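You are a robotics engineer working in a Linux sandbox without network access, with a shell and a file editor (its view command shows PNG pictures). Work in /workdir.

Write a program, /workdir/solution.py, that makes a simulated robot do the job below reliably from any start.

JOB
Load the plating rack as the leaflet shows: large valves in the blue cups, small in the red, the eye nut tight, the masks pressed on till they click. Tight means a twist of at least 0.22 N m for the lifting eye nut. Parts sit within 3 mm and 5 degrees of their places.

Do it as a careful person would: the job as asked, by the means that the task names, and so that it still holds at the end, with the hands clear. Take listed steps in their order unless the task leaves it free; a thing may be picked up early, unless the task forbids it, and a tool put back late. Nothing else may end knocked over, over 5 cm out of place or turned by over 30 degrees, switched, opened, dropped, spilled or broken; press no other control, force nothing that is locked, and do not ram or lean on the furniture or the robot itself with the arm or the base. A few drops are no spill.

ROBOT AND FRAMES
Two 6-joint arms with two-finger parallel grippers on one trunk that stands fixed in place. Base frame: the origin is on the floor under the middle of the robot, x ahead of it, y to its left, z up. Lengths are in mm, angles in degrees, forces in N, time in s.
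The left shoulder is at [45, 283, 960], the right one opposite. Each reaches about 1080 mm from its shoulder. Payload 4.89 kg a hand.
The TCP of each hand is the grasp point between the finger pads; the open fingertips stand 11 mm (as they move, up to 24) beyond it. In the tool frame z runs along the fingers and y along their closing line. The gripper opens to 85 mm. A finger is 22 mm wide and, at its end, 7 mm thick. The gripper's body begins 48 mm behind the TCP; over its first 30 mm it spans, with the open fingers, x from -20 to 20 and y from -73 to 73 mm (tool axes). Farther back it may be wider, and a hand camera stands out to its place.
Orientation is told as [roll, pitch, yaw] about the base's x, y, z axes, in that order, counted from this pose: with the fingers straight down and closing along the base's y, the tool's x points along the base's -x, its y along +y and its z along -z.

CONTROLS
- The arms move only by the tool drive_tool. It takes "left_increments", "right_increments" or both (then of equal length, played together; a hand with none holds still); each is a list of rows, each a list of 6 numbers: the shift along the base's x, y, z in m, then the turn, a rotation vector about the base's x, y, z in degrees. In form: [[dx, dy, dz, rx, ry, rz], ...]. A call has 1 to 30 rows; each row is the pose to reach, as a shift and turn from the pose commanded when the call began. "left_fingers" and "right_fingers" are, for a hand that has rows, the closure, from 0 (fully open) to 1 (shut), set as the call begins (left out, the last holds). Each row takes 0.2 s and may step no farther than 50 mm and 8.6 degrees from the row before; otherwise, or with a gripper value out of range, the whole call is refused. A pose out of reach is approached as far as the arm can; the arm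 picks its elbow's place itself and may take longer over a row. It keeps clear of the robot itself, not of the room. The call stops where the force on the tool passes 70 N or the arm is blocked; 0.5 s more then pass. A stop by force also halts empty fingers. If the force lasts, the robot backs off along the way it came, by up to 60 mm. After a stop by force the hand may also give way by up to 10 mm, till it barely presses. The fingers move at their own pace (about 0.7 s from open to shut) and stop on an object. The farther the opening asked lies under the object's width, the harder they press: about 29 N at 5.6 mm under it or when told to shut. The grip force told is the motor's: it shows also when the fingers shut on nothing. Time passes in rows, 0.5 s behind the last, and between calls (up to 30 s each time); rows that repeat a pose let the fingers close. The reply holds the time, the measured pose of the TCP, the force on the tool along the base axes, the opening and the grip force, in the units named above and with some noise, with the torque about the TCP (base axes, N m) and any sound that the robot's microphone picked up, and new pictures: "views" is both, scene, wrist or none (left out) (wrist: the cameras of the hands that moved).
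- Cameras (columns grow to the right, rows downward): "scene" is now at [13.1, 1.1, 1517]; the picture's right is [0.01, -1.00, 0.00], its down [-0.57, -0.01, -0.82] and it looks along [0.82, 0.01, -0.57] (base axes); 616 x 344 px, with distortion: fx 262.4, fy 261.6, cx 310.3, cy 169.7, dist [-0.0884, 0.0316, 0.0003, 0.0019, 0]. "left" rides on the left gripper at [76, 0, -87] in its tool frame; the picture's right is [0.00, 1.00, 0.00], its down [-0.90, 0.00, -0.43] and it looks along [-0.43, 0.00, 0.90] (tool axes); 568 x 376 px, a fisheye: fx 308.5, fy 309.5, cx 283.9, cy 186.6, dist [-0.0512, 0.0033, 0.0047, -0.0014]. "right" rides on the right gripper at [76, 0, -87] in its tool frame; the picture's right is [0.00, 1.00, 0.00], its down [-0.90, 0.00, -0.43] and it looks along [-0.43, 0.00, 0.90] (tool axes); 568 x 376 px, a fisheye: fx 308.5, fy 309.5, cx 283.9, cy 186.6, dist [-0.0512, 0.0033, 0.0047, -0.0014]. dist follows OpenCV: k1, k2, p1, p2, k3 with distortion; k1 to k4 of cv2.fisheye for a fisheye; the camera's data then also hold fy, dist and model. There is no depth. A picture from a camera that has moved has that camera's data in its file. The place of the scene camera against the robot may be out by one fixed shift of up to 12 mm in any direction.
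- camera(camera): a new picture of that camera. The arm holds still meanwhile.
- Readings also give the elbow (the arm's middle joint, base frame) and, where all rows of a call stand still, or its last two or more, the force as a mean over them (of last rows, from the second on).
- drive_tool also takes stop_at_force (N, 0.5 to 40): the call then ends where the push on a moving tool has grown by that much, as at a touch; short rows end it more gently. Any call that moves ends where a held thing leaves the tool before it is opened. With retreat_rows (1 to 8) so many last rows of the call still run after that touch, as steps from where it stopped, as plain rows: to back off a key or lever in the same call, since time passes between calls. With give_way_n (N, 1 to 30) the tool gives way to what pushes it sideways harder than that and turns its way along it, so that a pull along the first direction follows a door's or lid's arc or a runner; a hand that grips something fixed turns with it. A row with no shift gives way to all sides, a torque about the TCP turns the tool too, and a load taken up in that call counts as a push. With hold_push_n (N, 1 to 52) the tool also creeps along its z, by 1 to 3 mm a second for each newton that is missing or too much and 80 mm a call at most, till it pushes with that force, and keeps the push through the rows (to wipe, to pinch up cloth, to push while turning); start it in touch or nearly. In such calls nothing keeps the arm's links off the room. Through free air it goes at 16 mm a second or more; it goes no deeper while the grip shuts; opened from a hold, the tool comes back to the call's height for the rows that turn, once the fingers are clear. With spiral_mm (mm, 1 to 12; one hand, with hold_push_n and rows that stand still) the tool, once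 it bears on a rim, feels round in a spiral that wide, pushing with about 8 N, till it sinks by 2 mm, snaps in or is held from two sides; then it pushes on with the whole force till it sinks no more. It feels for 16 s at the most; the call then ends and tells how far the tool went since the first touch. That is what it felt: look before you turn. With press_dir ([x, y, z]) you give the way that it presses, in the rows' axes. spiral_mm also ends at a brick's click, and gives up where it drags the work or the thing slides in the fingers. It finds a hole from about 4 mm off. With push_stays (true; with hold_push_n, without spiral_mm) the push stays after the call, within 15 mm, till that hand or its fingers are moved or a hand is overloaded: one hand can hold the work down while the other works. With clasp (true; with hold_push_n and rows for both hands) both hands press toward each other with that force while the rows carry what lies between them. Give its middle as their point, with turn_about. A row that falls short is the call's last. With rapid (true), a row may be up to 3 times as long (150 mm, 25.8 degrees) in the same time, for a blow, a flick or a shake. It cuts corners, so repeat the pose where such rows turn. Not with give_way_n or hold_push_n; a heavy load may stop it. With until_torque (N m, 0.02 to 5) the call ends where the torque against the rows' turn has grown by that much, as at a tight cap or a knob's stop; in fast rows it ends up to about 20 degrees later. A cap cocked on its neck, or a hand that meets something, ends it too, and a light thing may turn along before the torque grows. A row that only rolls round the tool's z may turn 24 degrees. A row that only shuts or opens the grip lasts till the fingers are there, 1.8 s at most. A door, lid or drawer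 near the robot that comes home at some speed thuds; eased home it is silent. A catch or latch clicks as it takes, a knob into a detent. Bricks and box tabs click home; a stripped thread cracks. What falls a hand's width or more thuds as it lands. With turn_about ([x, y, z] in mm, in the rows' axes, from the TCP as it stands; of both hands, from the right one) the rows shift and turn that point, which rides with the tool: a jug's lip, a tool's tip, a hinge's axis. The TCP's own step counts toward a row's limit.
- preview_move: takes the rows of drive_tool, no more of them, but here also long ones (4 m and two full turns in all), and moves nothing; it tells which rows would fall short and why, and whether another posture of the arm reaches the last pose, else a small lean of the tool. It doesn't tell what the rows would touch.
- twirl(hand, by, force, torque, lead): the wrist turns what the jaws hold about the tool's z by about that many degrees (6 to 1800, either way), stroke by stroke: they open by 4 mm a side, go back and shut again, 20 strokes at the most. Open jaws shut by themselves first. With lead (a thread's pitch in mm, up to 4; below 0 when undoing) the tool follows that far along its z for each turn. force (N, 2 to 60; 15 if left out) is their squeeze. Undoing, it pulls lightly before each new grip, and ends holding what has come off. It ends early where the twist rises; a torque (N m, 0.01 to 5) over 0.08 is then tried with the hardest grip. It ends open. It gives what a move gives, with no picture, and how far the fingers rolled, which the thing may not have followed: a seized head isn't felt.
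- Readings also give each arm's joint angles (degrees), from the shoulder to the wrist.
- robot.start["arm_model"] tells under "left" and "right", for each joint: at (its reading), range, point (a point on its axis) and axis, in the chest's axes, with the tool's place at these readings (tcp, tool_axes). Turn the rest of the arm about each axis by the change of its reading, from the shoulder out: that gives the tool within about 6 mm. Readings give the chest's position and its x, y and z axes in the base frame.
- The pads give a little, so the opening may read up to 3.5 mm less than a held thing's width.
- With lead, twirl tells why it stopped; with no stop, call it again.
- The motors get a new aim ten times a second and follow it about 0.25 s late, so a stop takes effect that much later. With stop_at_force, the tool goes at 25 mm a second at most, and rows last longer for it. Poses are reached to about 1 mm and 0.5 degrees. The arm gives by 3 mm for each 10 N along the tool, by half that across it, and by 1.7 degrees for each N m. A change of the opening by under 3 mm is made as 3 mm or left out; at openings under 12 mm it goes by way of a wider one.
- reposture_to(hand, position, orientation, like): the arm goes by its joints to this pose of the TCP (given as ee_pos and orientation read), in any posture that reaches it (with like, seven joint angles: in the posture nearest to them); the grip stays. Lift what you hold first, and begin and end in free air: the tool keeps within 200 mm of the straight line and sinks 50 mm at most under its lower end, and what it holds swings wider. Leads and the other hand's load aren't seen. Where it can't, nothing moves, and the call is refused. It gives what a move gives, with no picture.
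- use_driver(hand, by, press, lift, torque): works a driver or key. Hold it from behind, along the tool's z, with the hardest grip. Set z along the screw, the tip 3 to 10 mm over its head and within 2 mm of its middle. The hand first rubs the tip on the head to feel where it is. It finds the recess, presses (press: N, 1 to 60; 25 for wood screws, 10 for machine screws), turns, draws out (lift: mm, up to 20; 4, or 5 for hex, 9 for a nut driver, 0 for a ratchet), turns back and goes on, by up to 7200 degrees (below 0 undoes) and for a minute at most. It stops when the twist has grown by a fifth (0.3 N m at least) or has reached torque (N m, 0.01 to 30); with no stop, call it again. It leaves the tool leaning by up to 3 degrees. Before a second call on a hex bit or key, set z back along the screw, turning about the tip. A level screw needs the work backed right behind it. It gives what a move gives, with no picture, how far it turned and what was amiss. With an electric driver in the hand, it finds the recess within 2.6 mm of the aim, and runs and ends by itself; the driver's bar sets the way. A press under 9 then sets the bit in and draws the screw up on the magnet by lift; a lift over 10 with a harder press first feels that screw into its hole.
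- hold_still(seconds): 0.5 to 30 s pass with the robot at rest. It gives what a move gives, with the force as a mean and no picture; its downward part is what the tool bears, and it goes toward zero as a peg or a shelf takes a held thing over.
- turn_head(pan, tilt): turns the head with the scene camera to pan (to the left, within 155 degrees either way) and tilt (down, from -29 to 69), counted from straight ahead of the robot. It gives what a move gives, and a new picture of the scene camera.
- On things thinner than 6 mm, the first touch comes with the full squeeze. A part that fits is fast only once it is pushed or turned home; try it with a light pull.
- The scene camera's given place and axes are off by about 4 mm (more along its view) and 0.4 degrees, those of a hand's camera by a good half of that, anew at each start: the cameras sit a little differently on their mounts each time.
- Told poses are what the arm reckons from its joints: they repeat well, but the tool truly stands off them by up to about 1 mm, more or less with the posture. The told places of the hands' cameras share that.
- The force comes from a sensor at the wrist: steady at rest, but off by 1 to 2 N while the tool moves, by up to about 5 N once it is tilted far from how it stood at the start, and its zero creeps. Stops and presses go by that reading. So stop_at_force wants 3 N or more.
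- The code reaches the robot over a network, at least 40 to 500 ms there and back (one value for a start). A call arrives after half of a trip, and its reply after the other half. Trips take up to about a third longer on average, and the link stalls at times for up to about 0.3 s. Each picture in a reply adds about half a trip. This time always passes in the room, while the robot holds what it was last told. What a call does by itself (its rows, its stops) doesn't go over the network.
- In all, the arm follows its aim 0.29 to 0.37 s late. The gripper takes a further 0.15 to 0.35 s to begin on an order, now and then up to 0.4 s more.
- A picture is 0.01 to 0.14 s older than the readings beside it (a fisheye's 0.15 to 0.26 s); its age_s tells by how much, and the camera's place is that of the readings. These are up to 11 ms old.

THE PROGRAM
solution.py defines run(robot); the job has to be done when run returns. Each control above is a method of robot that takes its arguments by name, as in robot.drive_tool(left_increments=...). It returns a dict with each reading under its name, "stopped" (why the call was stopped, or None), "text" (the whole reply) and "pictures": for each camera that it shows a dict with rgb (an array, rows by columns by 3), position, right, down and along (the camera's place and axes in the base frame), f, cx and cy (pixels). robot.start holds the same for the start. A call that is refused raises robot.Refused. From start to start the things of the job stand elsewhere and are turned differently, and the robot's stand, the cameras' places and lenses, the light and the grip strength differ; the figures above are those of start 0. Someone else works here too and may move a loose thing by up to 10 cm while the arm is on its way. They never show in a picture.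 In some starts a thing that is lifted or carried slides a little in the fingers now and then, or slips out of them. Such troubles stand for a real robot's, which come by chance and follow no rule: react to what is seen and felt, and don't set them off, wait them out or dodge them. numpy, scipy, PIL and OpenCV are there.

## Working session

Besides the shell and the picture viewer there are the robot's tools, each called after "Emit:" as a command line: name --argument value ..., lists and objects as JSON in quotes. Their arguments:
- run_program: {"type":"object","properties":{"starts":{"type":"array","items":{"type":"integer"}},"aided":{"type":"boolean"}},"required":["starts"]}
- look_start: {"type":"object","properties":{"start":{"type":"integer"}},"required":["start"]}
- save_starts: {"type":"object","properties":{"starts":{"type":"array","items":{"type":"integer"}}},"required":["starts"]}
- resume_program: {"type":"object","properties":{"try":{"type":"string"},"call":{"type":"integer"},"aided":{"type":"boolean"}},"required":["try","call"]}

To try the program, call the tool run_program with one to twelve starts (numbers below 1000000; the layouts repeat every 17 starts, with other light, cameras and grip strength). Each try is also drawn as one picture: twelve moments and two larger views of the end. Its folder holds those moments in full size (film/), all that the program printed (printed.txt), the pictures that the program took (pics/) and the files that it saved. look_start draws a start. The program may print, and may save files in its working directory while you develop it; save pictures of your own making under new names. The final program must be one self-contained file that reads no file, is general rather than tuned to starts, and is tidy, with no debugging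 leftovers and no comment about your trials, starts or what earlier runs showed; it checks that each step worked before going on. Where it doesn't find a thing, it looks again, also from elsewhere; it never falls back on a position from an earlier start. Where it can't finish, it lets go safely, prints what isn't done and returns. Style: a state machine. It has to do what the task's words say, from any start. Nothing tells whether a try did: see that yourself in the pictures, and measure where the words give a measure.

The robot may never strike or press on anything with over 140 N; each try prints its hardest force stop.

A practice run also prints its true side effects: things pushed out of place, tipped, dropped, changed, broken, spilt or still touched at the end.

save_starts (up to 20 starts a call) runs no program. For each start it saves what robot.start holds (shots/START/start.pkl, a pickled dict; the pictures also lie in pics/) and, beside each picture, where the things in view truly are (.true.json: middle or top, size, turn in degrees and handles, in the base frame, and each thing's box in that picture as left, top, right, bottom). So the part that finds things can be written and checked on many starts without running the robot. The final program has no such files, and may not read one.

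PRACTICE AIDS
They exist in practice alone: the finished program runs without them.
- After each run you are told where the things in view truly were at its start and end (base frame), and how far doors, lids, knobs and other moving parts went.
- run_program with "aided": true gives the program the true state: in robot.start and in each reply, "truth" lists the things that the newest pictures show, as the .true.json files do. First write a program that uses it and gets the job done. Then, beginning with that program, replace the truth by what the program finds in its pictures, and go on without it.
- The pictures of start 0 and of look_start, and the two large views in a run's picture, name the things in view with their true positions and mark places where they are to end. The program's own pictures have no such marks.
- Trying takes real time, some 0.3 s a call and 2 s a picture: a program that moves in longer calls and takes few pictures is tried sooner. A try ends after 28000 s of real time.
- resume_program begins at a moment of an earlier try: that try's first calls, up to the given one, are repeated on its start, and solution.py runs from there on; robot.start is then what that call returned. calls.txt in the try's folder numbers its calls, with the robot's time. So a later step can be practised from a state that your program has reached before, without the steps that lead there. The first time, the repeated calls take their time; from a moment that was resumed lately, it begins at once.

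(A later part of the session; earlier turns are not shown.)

View /workdir/pics/a.png

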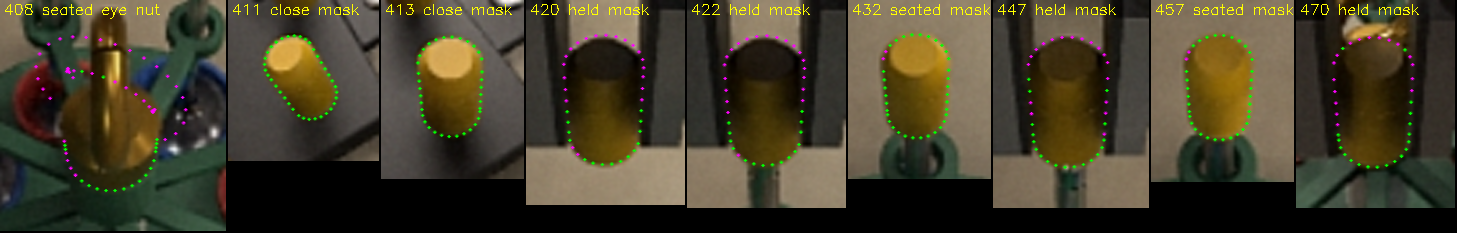

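```bash
cd /workdir; ls; wc -l src/*.py; ls runs dev
```

```text
dev
pics
runs
shots
solution.py
src
start0
tab.py
   10 src/00_head.py
  269 src/10_view.py
  273 src/20_parts.py
  154 src/40_arm.py
  412 src/50_job.py
 1118 total
dev:
base.py
build.py
cal1.py
cal2.py
cal3.py
cal4.py
calib.py
geo.py
harness.py
k.py
kv.py
lg.sh
lib.py
m1.py
m12.pk
show.py
t1.py
t2.py
t3.py
t4.py
t5.py
x1.py

runs:
002_start1
003_start0
004_start0
005_start1
005_start12
005_start2
005_start3
005_start5
005_start8
006_start12
007_start12
008_start12
008_start3
009_start12
009_start3
010_start12
011_start12
012_start12
```

```bash
cd /workdir; cat src/00_head.py src/10_view.py
```

```text
import math
from dataclasses import dataclass, replace
from enum import Enum, auto
from typing import Callable

import cv2
import numpy as np
from scipy.ndimage import gaussian_filter1d
from scipy.spatial.transform import Rotation

# ---------------------------------------------------------------- geometry

UP = np.array([0.0, 0.0, 1.0])
FINGERS_DOWN = np.diag([-1.0, 1.0, -1.0])


def turn(rotvec_deg):
    return Rotation.from_rotvec(np.radians(rotvec_deg)).as_matrix()


def rotvec(matrix):
    return np.degrees(Rotation.from_matrix(matrix).as_rotvec())


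def unit(v):
    return v / (np.linalg.norm(v, axis=-1, keepdims=True) + 1e-12)


def heading(deg):
    return np.array([math.cos(math.radians(deg)), math.sin(math.radians(deg)), 0.0])


def bearing(v):
    return math.degrees(math.atan2(v[1], v[0]))


def wrap(deg, period=360.0):
    return (deg + period / 2) % period - period / 2


def flat_distance(a, b):
    return math.hypot(a[0] - b[0], a[1] - b[1])


def at_height(p, z):
    return np.array([p[0], p[1], z], float)


def attitude(yaw, tilt=0.0):
    """Tool axes with level jaws and the fingers leaning by tilt towards yaw."""
    return turn(yaw * UP) @ turn([0.0, -tilt, 0.0]) @ FINGERS_DOWN


class Pose:
    """A rigid placement: point p and axes R (columns)."""

    def __init__(self, p, R=None):
        self.p = np.array(p, float)
        self.R = np.eye(3) if R is None else R

    def __matmul__(self, other):
        return Pose(self.place(other.p), self.R @ other.R)

    def place(self, local):
        return np.asarray(local, float) @ self.R.T + self.p

    def inverse(self):
        return Pose(-self.R.T @ self.p, self.R.T)

    def moved(self, step):
        """Shifted by step[:3] and turned about its own origin by step[3:], in base axes."""
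        return Pose(self.p + step[:3], turn(step[3:]) @ self.R)

    def raised(self, dz):
        return Pose(self.p + dz * UP, self.R)

    @property
    def yaw(self):
        return bearing(self.R[:, 0])

    @property
    def lean(self):
        return math.degrees(math.acos(min(1.0, max(-1.0, self.R[2, 2]))))


# ---------------------------------------------------------------- pictures

RED = (1.0, -1.0, 0.0)
BLUE = (0.0, -1.0, 1.0)
GREEN = (-1.0, 1.0, 0.0)
YELLOW = (0.6, 0.4, -1.0)
BRIGHT = (0.33, 0.34, 0.33)
DARK = (-0.33, -0.34, -0.33)


class View:
    """A fisheye picture of a hand camera; mount corrects the camera's told place."""

    def __init__(self, picture, mount, tool=None):
        self.rgb = np.asarray(picture["rgb"], np.float32)
        self.focal = np.array([picture["f"], picture["fy"]])
        self.centre = np.array([picture["cx"], picture["cy"]])
        self.dist = np.asarray(picture["dist"], float)
        axes = np.array([picture["right"], picture["down"], picture["along"]], float).T
        self.told = Pose(picture["position"], Rotation.from_matrix(axes).as_matrix())
        self.tool = tool
        self.set_mount(mount)

    def set_mount(self, mount):
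        self.camera = self.told @ Pose(mount[:3], turn(mount[3:]))

    def stretch(self, angle):
        q, k = angle * angle, self.dist
        return 1 + q * (k[0] + q * (k[1] + q * (k[2] + q * k[3])))

    def project(self, points):
        c = (points - self.camera.p) @ self.camera.R
        off_axis = np.hypot(c[..., 0], c[..., 1]) + 1e-9
        angle = np.arctan2(off_axis, c[..., 2])
        return self.centre + self.focal * c[..., :2] * (angle * self.stretch(angle) / off_axis)[..., None]

    def on_plane(self, pixels, z):
        """Where the rays through these pixels meet the level plane at z."""
        xy = (np.asarray(pixels, float) - self.centre) / self.focal
        radius = np.linalg.norm(xy, axis=-1) + 1e-9
        angle = radius
        for _ in range(8):
            angle = radius / self.stretch(angle)
        rays = np.concatenate([xy * (np.sin(angle) / radius)[..., None], np.cos(angle)[..., None]], -1)
        rays = rays @ self.camera.R.T
        return self.camera.p + rays * ((z - self.camera.p[2]) / rays[..., 2])[..., None]

    def shows(self, pixels, margin=4):
        size = np.array(self.rgb.shape[1::-1])
        return np.all((pixels > margin) & (pixels < size - 1 - margin), -1)

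    def sample(self, pixels):
        grid = np.asarray(pixels, np.float32)
        return cv2.remap(self.rgb, grid[..., 0], grid[..., 1], cv2.INTER_LINEAR,
                         borderMode=cv2.BORDER_REPLICATE)


# ---------------------------------------------------------------- outlines

class Edges:
    """Points on a part's outline, each with its tangent, the way out of the part, and the
    colour in which the part exceeds its background there (zero where either may)."""

    def __init__(self, points, along, out, colour):
        self.points, self.along, self.out = points, along, out
        self.colour = np.broadcast_to(np.zeros(3) if colour is None else colour, points.shape)

    @staticmethod
    def join(pieces):
        return Edges(*(np.concatenate([getattr(piece, name) for piece in pieces])
                       for name in ("points", "along", "out", "colour")))

    def only(self, keep):
        return Edges(self.points[keep], self.along[keep], self.out[keep], self.colour[keep])


def rim(eye, centre, radius, colour, wall=None, bore=False, count=32):
    """A level circle. With wall True or False, only where its wall does or doesn't face the eye."""
    angles = (np.arange(count) + 0.5) * 2 * np.pi / count
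    radial = np.stack([np.cos(angles), np.sin(angles), np.zeros(count)], 1)
    edges = Edges(np.asarray(centre) + radius * radial, np.cross(UP, radial),
                  -radial if bore else radial, colour)
    if wall is None:
        return edges
    return edges.only((np.sum(edges.out * (eye - edges.points), 1) > 0) == wall)


def flanks(eye, centre, radius, height, colour, count=8):
    """The two straight sides of an upright cylinder, as the eye sees them."""
    towards = at_height(eye - np.asarray(centre), 0.0)
    spread = math.degrees(math.acos(min(1.0, radius / (np.linalg.norm(towards) + 1e-9))))
    out = np.repeat([heading(bearing(towards) + side * spread) for side in (1, -1)], count, 0)
    rise = np.tile((np.arange(count) + 0.5) * height / count, 2)[:, None] * UP
    edges = Edges(np.asarray(centre) + radius * out + rise, np.tile(UP, (2 * count, 1)), out, colour)
    return edges.only(np.full(2 * count, spread > 30))


def cylinder(eye, centre, radius, height, colour, bore=False, count=32):
    """The two ends of the silhouette of an upright cylinder, or of a shallow bore."""
    top = np.asarray(centre) + height * UP
    return Edges.join([rim(eye, top, radius, colour, bool(eye[2] < top[2]), bore, count),
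                       rim(eye, centre, radius, colour, bool(eye[2] > centre[2]), bore, count)])


def wire(eye, points, along, radius, colour):
    """The two sides of a round wire through the points."""
    out = unit(np.cross(along, eye - points))
    return Edges.join([Edges(points + side * radius * out, along, side * out, colour) for side in (1, -1)])


def behind(eye, points, centre, radius, height):
    """Which points an upright cylinder hides from the eye."""
    sight = eye - points
    rise = np.where(np.abs(sight[:, 2]) < 1e-6, 1e-6, sight[:, 2])
    ends = np.clip((centre[2] + np.array([[0.0], [height]]) - points[:, 2]) / rise, 0, 1)
    offset = np.asarray(centre[:2]) - points[:, :2]
    nearest = np.sum(offset * sight[:, :2], 1) / (np.sum(sight[:, :2] ** 2, 1) + 1e-9)
    nearest = np.clip(nearest, ends.min(0), ends.max(0))
    passes = np.linalg.norm(nearest[:, None] * sight[:, :2] - offset, axis=1) < radius
    return passes & (ends.max(0) > ends.min(0))


# ---------------------------------------------------------------- fitting outlines to pictures

class Match:
    """The edges of a picture that lie nearest to an outline, within reach pixels of it."""

    STEP = 0.5

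    def __init__(self, view, outline, pose, reach):
        edges = outline(pose.inverse().place(view.camera.p))
        edges = edges.only(view.shows(view.project(pose.place(edges.points))))
        self.view, self.points = view, edges.points
        pixels = view.project(pose.place(edges.points))
        along = unit(view.project(pose.place(edges.points + 0.1 * edges.along)) - pixels)
        out = view.project(pose.place(edges.points + 0.1 * edges.out)) - pixels
        normal = along[:, ::-1] * [1, -1]
        self.normal = normal * np.sign(np.sum(normal * out, 1, keepdims=True))
        self.pixels, self.strength = pixels, np.zeros(len(pixels))
        if len(pixels):
            self.search(edges.colour, along, reach)

    def search(self, colour, along, reach):
        steps = np.arange(-reach - 2, reach + 2.01, self.STEP)
        line = self.pixels[:, None] + steps[None, :, None] * self.normal[:, None]
        profile = sum(self.view.sample(line + side * along[:, None]) for side in (-1, 0, 1)) / 3
        slope = -gaussian_filter1d(profile, 1.3, axis=1, order=1) / self.STEP
        drop = np.where(colour.any(1)[:, None], np.einsum("nsc,nc->ns", slope, colour),
                        np.linalg.norm(slope, axis=2) / math.sqrt(3))
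        peak = (drop[:, 1:-1] >= drop[:, :-2]) & (drop[:, 1:-1] > drop[:, 2:])
        nearness = np.exp(-0.5 * (steps[1:-1] / reach) ** 2) * (np.abs(steps[1:-1]) <= reach)
        merit = np.maximum(drop[:, 1:-1], 0) * peak * nearness
        rows, best = np.arange(len(drop)), merit.argmax(1) + 1
        before, top, after = (drop[rows, best + k] for k in (-1, 0, 1))
        fine = np.clip(0.5 * (before - after) / np.minimum(before - 2 * top + after, -1e-6), -0.5, 0.5)
        self.pixels = self.pixels + (steps[best] + fine * self.STEP)[:, None] * self.normal
        self.strength = np.where(merit.max(1) > 0, top, 0.0)

    @property
    def weight(self):
        return np.clip((self.strength - 1.5) / 4.5, 0, 1)

    def misfit(self, pose):
        return np.sum((self.view.project(pose.place(self.points)) - self.pixels) * self.normal, 1)


def solve(residuals, weights, start, spread, tolerance):
    """Robust Gauss-Newton; each unknown is drawn to zero within its spread (0: it stays)."""
    free = np.flatnonzero(spread)
    x = np.array(start, float)
    prior = np.diag((0.5 / np.asarray(spread, float)[free]) ** 2)
    for _ in range(3):
        r = residuals(x)
        slopes = np.stack([(residuals(x + 0.01 * np.eye(len(x))[k]) - r) / 0.01 for k in free], 1)
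        weighted = slopes.T * (weights / (1 + (r / tolerance) ** 2) ** 2)
        x[free] -= np.linalg.solve(weighted @ slopes + prior, weighted @ r + prior @ x[free])
    return x


def agreement(matches, pose):
    """The share of an outline that lies on edges of the pictures."""
    good = np.concatenate([m.weight * np.exp(-(m.misfit(pose) / 0.9) ** 2) for m in matches])
    return good.sum() / max(len(good), 20)


def fit(views, outline, pose, spread, reaches=(5, 3, 2, 2)):
    """Moves a pose till its outline lies on the pictures' edges; gives the pose and its agreement."""
    step, matches = np.zeros(6), []
    for reach in reaches:
        matches = [Match(view, outline, pose.moved(step), reach) for view in views]
        step = solve(lambda x: np.concatenate([m.misfit(pose.moved(x)) for m in matches]),
                     np.concatenate([m.weight for m in matches]), step, spread, reach / 2)
    return pose.moved(step), agreement(matches, pose.moved(step))
```

```bash
cd /workdir; cat src/20_parts.py
```

```text
# ---------------------------------------------------------------- the parts (mm, origin under the middle)

ORIGIN = np.zeros(3)
CUP_CIRCLE = 60.0
FOOT_RADIUS, FOOT_TOP, CUP_DEPTH, POST_TOP = 85.0, 12.0, 6.0, 117.0
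SLEEVE_LENGTH, VALVE_LENGTH, HUB_LENGTH, MASK_LENGTH = 58.0, 104.0, 34.0, 23.0
STEM_RADIUS = 3.3
SPIDER_SEAT = FOOT_TOP + SLEEVE_LENGTH
NUT_SEAT = SPIDER_SEAT + HUB_LENGTH
STEM_TOP = FOOT_TOP + VALVE_LENGTH


def cup_centre(cup):
    """Cups are numbered round the foot; the even ones are blue."""
    return CUP_CIRCLE * heading(45 * cup) + FOOT_TOP * UP


def foot_outline(eye, filled=()):
    pieces = [rim(eye, FOOT_TOP * UP, FOOT_RADIUS, GREEN, False, count=96)]
    for cup in range(8):
        colour, outer = (BLUE, 22.0) if cup % 2 == 0 else (RED, 18.0)
        pieces.append(cylinder(eye, cup_centre(cup), outer, CUP_DEPTH, colour))
        if cup not in filled:
            pieces.append(cylinder(eye, cup_centre(cup), outer - 3.25, CUP_DEPTH, colour, bore=True))
    edges = Edges.join(pieces)
    return edges.only(~behind(eye, edges.points, ORIGIN, 7, POST_TOP))


def bare_foot_outline(eye):
    return Edges.join([foot_outline(eye), flanks(eye, 30 * UP, 5, 70, RED, 35), flanks(eye, 106 * UP, 4, 9, RED, 9)])


def sleeve_outline(eye):
    top = SLEEVE_LENGTH * UP
    return Edges.join([rim(eye, top, 11, None), rim(eye, top, 5.5, BRIGHT, False, True, 24),
                       flanks(eye, ORIGIN, 11, SLEEVE_LENGTH, None), rim(eye, ORIGIN, 11, None, True)])


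def stem_outline(eye):
    return Edges.join([flanks(eye, 24 * UP, STEM_RADIUS, 70, None, 12),
                       rim(eye, VALVE_LENGTH * UP, STEM_RADIUS, None, False, count=12)])


def valve_outline(radius):
    def outline(eye):
        head = cylinder(eye, ORIGIN, radius, 1.3, None, count=48)
        return Edges.join([head.only(~behind(eye, head.points, ORIGIN, STEM_RADIUS + 1, VALVE_LENGTH)),
                           stem_outline(eye)])
    return outline


def spider_outline(eye):
    pieces = []
    for arm in range(8):
        way = heading(45 * arm)
        ring = cylinder(eye, CUP_CIRCLE * way, 9.3, 5.5, None, count=20)
        pieces.append(ring.only(ring.out @ way > -0.7))
        for out in (heading(45 * arm + 90), heading(45 * arm - 90)):
            points = np.linspace(24, 46, 4)[:, None] * way + 3.2 * out
            points = points + 5.3 * UP * ((eye - points) @ out < 0)[:, None]
            pieces.append(Edges(points, np.tile(way, (4, 1)), np.tile(out, (4, 1)), None))
    star = Edges.join(pieces)
    return Edges.join([star.only(~behind(eye, star.points, ORIGIN, 13, HUB_LENGTH)),
                       rim(eye, HUB_LENGTH * UP, 12, None, count=24), flanks(eye, 12 * UP, 12, 20, None, 4)])


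def nut_outline(eye):
    """The eye's ring stands in the y-z plane."""
    angles = np.radians(np.arange(-30, 211, 12))
    radial = np.stack([0 * angles, np.cos(angles), np.sin(angles)], 1)
    ring = wire(eye, 31 * UP + 13.8 * radial, np.cross([1, 0, 0], radial), 3.5, YELLOW)
    return Edges.join([ring, flanks(eye, ORIGIN, 11.3, 10, YELLOW, 4), rim(eye, ORIGIN, 11.3, YELLOW, True)])


def mask_outline(eye):
    return Edges.join([cylinder(eye, ORIGIN, 6.45, 20.7, YELLOW, count=24), flanks(eye, ORIGIN, 6.45, 20, YELLOW, 6)])


# ---------------------------------------------------------------- where parts may be in a picture

ROUGH_BENCH = 740.0
BENCH_AREA = np.array([[540.0, -640.0], [1200.0, 640.0]])
CELL = 1.5


def flatten(view, z):
    """The picture as a map of the level plane at z, and which of its cells are in sight."""
    x, y = np.meshgrid(*(np.arange(low, high, CELL) for low, high in BENCH_AREA.T), indexing="ij")
    pixels = view.project(np.stack([x, y, np.full_like(x, z)], -1))
    return view.sample(pixels), view.shows(pixels)


def channel(image, colour):
    return image @ np.array(colour, np.float32)


def peaks(score, count, floor, apart=9):
    """The cells of a map's highest local maxima."""
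    cells = np.argwhere((score >= cv2.dilate(score, np.ones((apart, apart), np.uint8))) & (score > floor))
    return [tuple(cell) for cell in cells[np.argsort(-score[tuple(cells.T)])[:count]]]


def cell_pose(cell, z, yaw=0.0):
    return Pose(at_height(BENCH_AREA[0] + CELL * np.array(cell), z), turn(yaw * UP))


def stencil(radius):
    steps = CELL * np.arange(-int(radius / CELL), int(radius / CELL) + 1)
    return np.stack(np.meshgrid(steps, steps, indexing="ij"), -1)


def correlate(image, pattern):
    pattern = cv2.GaussianBlur(pattern.astype(np.float32), (0, 0), 0.8)
    half = len(pattern) // 2
    padded = cv2.copyMakeBorder(image, half, half, half, half, cv2.BORDER_REPLICATE)
    return cv2.matchTemplate(padded, pattern, cv2.TM_CCOEFF_NORMED)


def turned_guesses(image, seen, pattern, yaws, z, floor):
    scores = np.array([correlate(image, pattern(yaw)) for yaw in yaws])
    return [cell_pose(cell, z, yaws[scores[(slice(None), *cell)].argmax()])
            for cell in peaks(scores.max(0) * seen, 3, floor, 31)]


def guess_foot(view, bench):
    def pattern(yaw):
        rings = np.zeros(stencil(84).shape)
        for cup in range(8):
            distance = np.linalg.norm(stencil(84) - CUP_CIRCLE * heading(yaw + 45 * cup)[:2], axis=-1)
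            rings[..., cup % 2] += np.abs(distance - (16.5 if cup % 2 else 20.5)) < 2.5
        return rings

    image, seen = flatten(view, bench + FOOT_TOP + CUP_DEPTH / 2)
    colours = np.clip(np.dstack([channel(image, BLUE), channel(image, RED)]), -10, 60)
    return turned_guesses(colours, seen, pattern, np.arange(0, 90, 7.5), bench, 0.15)


def guess_spider(view, bench):
    def pattern(yaw):
        grid, star = stencil(74), 0
        for arm in range(8):
            along, across = (grid @ heading(yaw + 45 * arm + side)[:2] for side in (0, 90))
            eye = np.abs(np.hypot(along - CUP_CIRCLE, across) - 7) < 2.8
            star = star | eye | ((along > 0) & (along < 53) & (np.abs(across) < 3.7))
        return star

    image, seen = flatten(view, bench + 4)
    return turned_guesses(channel(image, GREEN), seen, pattern, np.arange(0, 45, 5.0), bench, 0.25)


def guess_sleeve(view, bench):
    distance = np.linalg.norm(stencil(12), axis=-1)
    pattern = np.where(distance < 5, 0.0, np.where(distance < 11, 1.0, 0.7))
    image, seen = flatten(view, bench + SLEEVE_LENGTH)
    grey = channel(image, BRIGHT)
    contrast = cv2.blur(grey, (15, 15)) - cv2.blur(grey, (3, 3))
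    return [cell_pose(cell, bench) for cell in peaks(correlate(grey, pattern) * seen * (contrast > 12), 10, 0.45)]


def guess_valves(radius):
    def guess(view, bench):
        image, seen = flatten(view, bench + 4)
        grey = np.log(channel(image, BRIGHT) + 15)
        slope = np.dstack([cv2.Sobel(grey, -1, 0, 1), cv2.Sobel(grey, -1, 1, 0)])
        score = np.zeros(grey.shape, np.float32)
        for angle in range(0, 360, 15):
            way, side = heading(angle)[:2], heading(angle + 90)[:2]
            edge = np.clip(np.abs(channel(slope, way)) - np.abs(channel(slope, side)), 0, 0.5) * seen
            score += np.roll(edge, -np.rint(radius / CELL * way).astype(int), (0, 1)) / 12
        return [cell_pose(cell, bench + 3) for cell in peaks(score, 14, 0.3, 15)]
    return guess


def yellow_pixels(view):
    red, green, blue = np.moveaxis(cv2.GaussianBlur(view.rgb, (0, 0), 0.7), -1, 0)
    return ((green - blue > 0.36 * (green + blue) + 6) & (red > green) & (green > 0.55 * red)).astype(np.uint8)


def guess_masks(view, bench):
    depth = cv2.distanceTransform(yellow_pixels(view), cv2.DIST_L2, 5)
    middles = [view.on_plane(cell[::-1], bench + 6 + MASK_LENGTH / 2)
               for cell in peaks(cv2.GaussianBlur(depth, (0, 0), 2), 30, 1.5, 7)]
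    return [Pose(at_height(middle, bench + 6)) for middle in middles]


def guess_nut(view, bench):
    closed = cv2.morphologyEx(yellow_pixels(view), cv2.MORPH_CLOSE, np.ones((5, 5), np.uint8))
    _, _, boxes, centres = cv2.connectedComponentsWithStats(closed)
    guesses = []
    for box, centre in zip(boxes[1:], centres[1:]):
        middle = view.on_plane(centre, bench + 23)
        area = box[cv2.CC_STAT_AREA] * (np.linalg.norm(middle - view.camera.p) / view.focal[0]) ** 2
        if 330 < area < 2500:
            guesses += [Pose(at_height(middle, bench), turn(yaw * UP)) for yaw in range(0, 180, 30)]
    return guesses


@dataclass(frozen=True)
class Kind:
    name: str
    outline: Callable
    guess: Callable
    height: float
    radius: float
    grip_height: float      # of the TCP over the part's underside
    grip_width: float
    period: float = 0.0     # the turn that leaves it alike; 0 if it is round
    rise: float = 0.0       # how far over the bench it may stand

    def turned_like(self, pose, other):
        """Of the poses that look alike, the one whose yaw is nearest to the other's."""
        by = other.yaw - pose.yaw
        return Pose(pose.p, pose.R @ turn((by - wrap(by, self.period) if self.period else by) * UP))


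FOOT = Kind("foot", foot_outline, guess_foot, POST_TOP, FOOT_RADIUS, 88, 10, period=90)
SLEEVE = Kind("sleeve", sleeve_outline, guess_sleeve, SLEEVE_LENGTH, 11, 64, 22)
LARGE_VALVE = Kind("large valve", valve_outline(18), guess_valves(18), VALVE_LENGTH, 18, 101, 7, rise=12)
SMALL_VALVE = Kind("small valve", valve_outline(14), guess_valves(14), VALVE_LENGTH, 14, 101, 7, rise=12)
SPIDER = Kind("spider", spider_outline, guess_spider, HUB_LENGTH, 69.5, 35, 24, period=45)
NUT = Kind("eye nut", nut_outline, guess_nut, 48.5, 17.5, 43, 8, period=180)
NUT_BY_RIM = replace(NUT, grip_height=37, grip_width=35)
MASK = Kind("mask", mask_outline, guess_masks, MASK_LENGTH, 6.5, 33, 13, rise=12)


def standing_spread(kind, views):
    """How freely a standing part is fitted: a small one's height can be told only from two views."""
    return [9, 9, 5 if kind is FOOT or len(views) > 1 else 0, 0, 0, 20 if kind.period else 0]


def find(kind, views, bench, least=0.5):
    """The standing parts of a kind that the views agree on, the clearest first."""
    found = []
    for guess in [guess for view in views for guess in kind.guess(view, bench)]:
        on_bench = np.all((BENCH_AREA[0] < guess.p[:2]) & (guess.p[:2] < BENCH_AREA[1]))
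        if on_bench and not any(score > 0.7 and flat_distance(pose.p, guess.p) < 6 for score, pose in found):
            pose, score = fit(views, kind.outline, guess, standing_spread(kind, views), (7, 4, 3, 2))
            if score > least and (kind is FOOT or -4 < pose.p[2] - bench < kind.rise + 4):
                found.append((score, pose))
    distinct = []
    for score, pose in sorted(found, key=lambda item: -item[0]):
        if all(flat_distance(pose.p, other.p) > 1.6 * kind.radius for other in distinct):
            pose.score = score
            distinct.append(pose)
    return distinct



def calibrate(views, bench, bench_spread):
    """The camera's mount and the foot's pose that fit several views of the foot, or None."""
    sightings = [(view, find(FOOT, [view], bench, 0.3)[:1]) for view in views]
    if not all(found for _, found in sightings):
        return None
    foot = sightings[0][1][0]
    foot = Pose(at_height(foot.p, bench), foot.R)
    matches = [Match(view, foot_outline, FOOT.turned_like(found[0], foot), 3) for view, found in sightings]

    def misfits(x):
        for view in views:
            view.set_mount(x[6:])
        return np.concatenate([match.misfit(foot.moved(x[:6])) for match in matches])

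    x = np.zeros(12)
    for reach in (20, 6, 3, 2, 2):
        spread = [20, 20, bench_spread, 0.1, 0.1, 20] + [2.5] * 3 + [0.3] * 3
        x = solve(misfits, np.concatenate([match.weight for match in matches]), x, spread, reach / 2)
        misfits(x)
        if reach <= 6:
            matches = [Match(view, bare_foot_outline, foot.moved(x[:6]), 3) for view in views]
    dbg('calib', x[6:], foot.moved(x[:6]), np.array([agreement([m], foot.moved(x[:6])) for m in matches]))  #dbg
    if min(agreement([match], foot.moved(x[:6])) for match in matches) < 0.45:
        return None
    return x[6:], foot.moved(x[:6])
```

```bash
cd /workdir; cat src/40_arm.py
```

```text
# ---------------------------------------------------------------- the arms

FULL_GAP = 85.0
FINGERTIP = 23.4            # how far the shut fingers stand beyond the TCP
GIVE = 0.3                  # how far the arm yields along the tool for each newton
ROW_TIME, MOST_ROWS = 0.2, 30
FAST, BRISK, SLOW, CREEP = 220.0, 110.0, 25.0, 10.0
MOST_YAW = 135.0


class Trouble(Exception):
    """A step went otherwise than planned."""


class Slipped(Trouble):
    """The held part has left the fingers."""


def tool_yaw(R):
    return wrap(bearing(R[:, 1]) - 90)


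def between(start, end, share):
    """A tool pose on the way between two; its yaw never passes behind, where the wrist's range ends."""
    yaws = tool_yaw(start.R), tool_yaw(end.R)
    first, last = turn(-yaws[0] * UP) @ start.R, turn(-yaws[1] * UP) @ end.R
    leaning = turn(share * rotvec(last @ first.T)) @ first
    return Pose(start.p + share * (end.p - start.p), turn((yaws[0] + share * (yaws[1] - yaws[0])) * UP) @ leaning)


def hand_spheres(tool, gap):
    """Balls that cover the gripper and its camera: their middles and radii."""
    balls = [(0, 0, -80, 38), (0, 0, -135, 45), (76, 0, -97, 28)]
    for side in (1, -1):
        balls += [(x, side * (gap / 2 + 4), z, 5.5) for x in (-6, 6) for z in (17, 7)]
        balls += [(0, side * (gap / 2 + 9), -6, 14), (0, side * (gap / 2 + 18), -28, 21), (0, side * 48, -62, 26)]
    balls = np.array(balls, float)
    return tool.place(balls[:, :3]), balls[:, 3]


def clearance(tool, gap, obstacles):
    """The least distance from the hand to upright cylinders given as (x, y, top, radius)."""
    middles, radii = hand_spheres(tool, gap)
    things = np.array(obstacles, float).reshape(-1, 1, 4)
    aside = np.linalg.norm(middles[:, :2] - things[..., :2], axis=-1) - things[..., 3]
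    above = middles[:, 2] - things[..., 2]
    return (np.hypot(np.maximum(aside, 0), np.maximum(above, 0)) - radii).min(initial=1e3)


class Arm:
    def __init__(self, robot, side):
        self.robot, self.side = robot, side
        self.outward = 1 if side == "left" else -1
        self.reading = robot.start
        self.aim = self.pose
        self.mount = np.zeros(6)
        self.bench = ROUGH_BENCH
        model = robot.start["arm_model"][side]
        point, axis = np.array(model["point"], float), np.array(model["axis"], float)
        point[6] += axis[6] * ((point[5] - point[6]) @ axis[6])
        across = axis[1] * np.sign(axis[1, 1])
        links = [np.linalg.norm(np.cross(point[b] - point[a], across)) for a, b in ((1, 3), (3, 4), (4, 6))]
        self.shoulder = point[0] + robot.start["chest position"]
        self.offset = (point[6] - point[0]) @ across
        self.span, self.wrist_link = links[0] + links[1], links[2]
        self.hand_length = np.linalg.norm(model["tcp"] - point[6])

    def read(self, name):
        return self.reading[f"{self.side}_{name}"]

    @property
    def pose(self):
        turned = Rotation.from_euler("xyz", self.read("orientation"), degrees=True).as_matrix()
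        return Pose(self.read("ee_pos"), turned @ FINGERS_DOWN)

    @property
    def gap(self):
        return self.read("finger_gap")

    @property
    def force(self):
        return np.array(self.read("force"))

    def reaches(self, tool, share=0.985):
        """Whether the arm gets there with its elbow still bent."""
        wrist = tool.p - self.hand_length * tool.R[:, 2] - self.shoulder
        across = heading(bearing(wrist) + 90 - math.degrees(math.asin(self.offset / math.hypot(*wrist[:2]))))
        forearm_end = wrist - self.wrist_link * unit(np.cross(tool.R[:, 2], across))
        return np.linalg.norm(np.cross(forearm_end, across)) < share * self.span

    def look(self):
        return View(self.robot.camera(camera=self.side)["pictures"][self.side], self.mount, self.pose)

    def drive(self, poses, gap=None, **options):
        """One call of drive_tool through these poses; tells why it stopped, if it did."""
        rows = [[*((pose.p - self.aim.p) / 1000).tolist(), *rotvec(pose.R @ self.aim.R.T).tolist()] for pose in poses]
        options[f"{self.side}_increments"] = rows
        if gap is not None:
            options[f"{self.side}_fingers"] = float(np.clip(1 - gap / FULL_GAP, 0, 1))
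        self.reading = self.robot.drive_tool(**options)
        stopped = self.reading["stopped"]
        stray = np.linalg.norm(self.pose.p - poses[-1].p)
        if stopped:
            self.aim = self.pose
        elif "hold_push_n" in options:
            self.aim = Pose(at_height(poses[-1].p, self.pose.p[2] - GIVE * self.force[2]), poses[-1].R)
            if "spiral_mm" in options:
                self.aim.p[:2] = self.pose.p[:2]
        elif stray > 12:
            self.aim = self.pose
            raise Trouble("the arm fell short of its aim")
        elif len(poses) > 1 and np.linalg.norm(self.force) < 3.5:
            self.aim = between(poses[-1], self.pose, 1.0 if stray > 1.2 else 0.5)
        else:
            self.aim = poses[-1]
        if stopped and "left the tool" in stopped:
            raise Slipped(stopped)
        if stopped and ("limit" in stopped or not {"stop_at_force", "until_torque", "spiral_mm"} & set(options)):
            raise Trouble(stopped)
        return stopped

    def move(self, *goals, speed=FAST, gap=None, **options):
        """Straight from goal to goal, resting a row at each; tells why it stopped early, if it did."""
        poses, start = [], self.aim
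        for goal in goals:
            turning = sum(np.linalg.norm(rotvec(between(start, goal, k / 4 + 0.25).R @ between(start, goal, k / 4).R.T))
                          for k in range(4))
            count = max(1, math.ceil(np.linalg.norm(goal.p - start.p) / (speed * ROW_TIME)), math.ceil(turning / 8.2))
            poses += [between(start, goal, (k + 1) / count) for k in range(count)] + [goal]
            start = goal
        calls = math.ceil(len(poses) / MOST_ROWS)
        for call in range(calls):
            stopped = self.drive(poses[len(poses) * call // calls:len(poses) * (call + 1) // calls], gap, **options)
            if stopped:
                return stopped
        return None

    def feel_down(self, goal, force=4.0, speed=CREEP, **options):
        """Lowers the tool till it touches; tells how far above the goal it then stands."""
        self.move(goal, speed=speed, stop_at_force=force, **options)
        return self.pose.p[2] - goal.p[2]

    def set_gap(self, gap):
        self.drive([self.aim], gap)

    def push_down(self, force, rows=3, **options):
        self.drive([self.aim] * rows, hold_push_n=force, press_dir=[0, 0, -1], **options)

    def roll(self, by, step=22.0, **options):
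        """Turns the hand about its own axis, clockwise from above; tells why it stopped early, if it did."""
        count = min(MOST_ROWS - 1, math.ceil(abs(by) / step))
        poses = [Pose(self.aim.p, self.aim.R @ turn(by * (k + 1) / count * UP)) for k in range(count)]
        return self.drive(poses + poses[-1:], **options)
```

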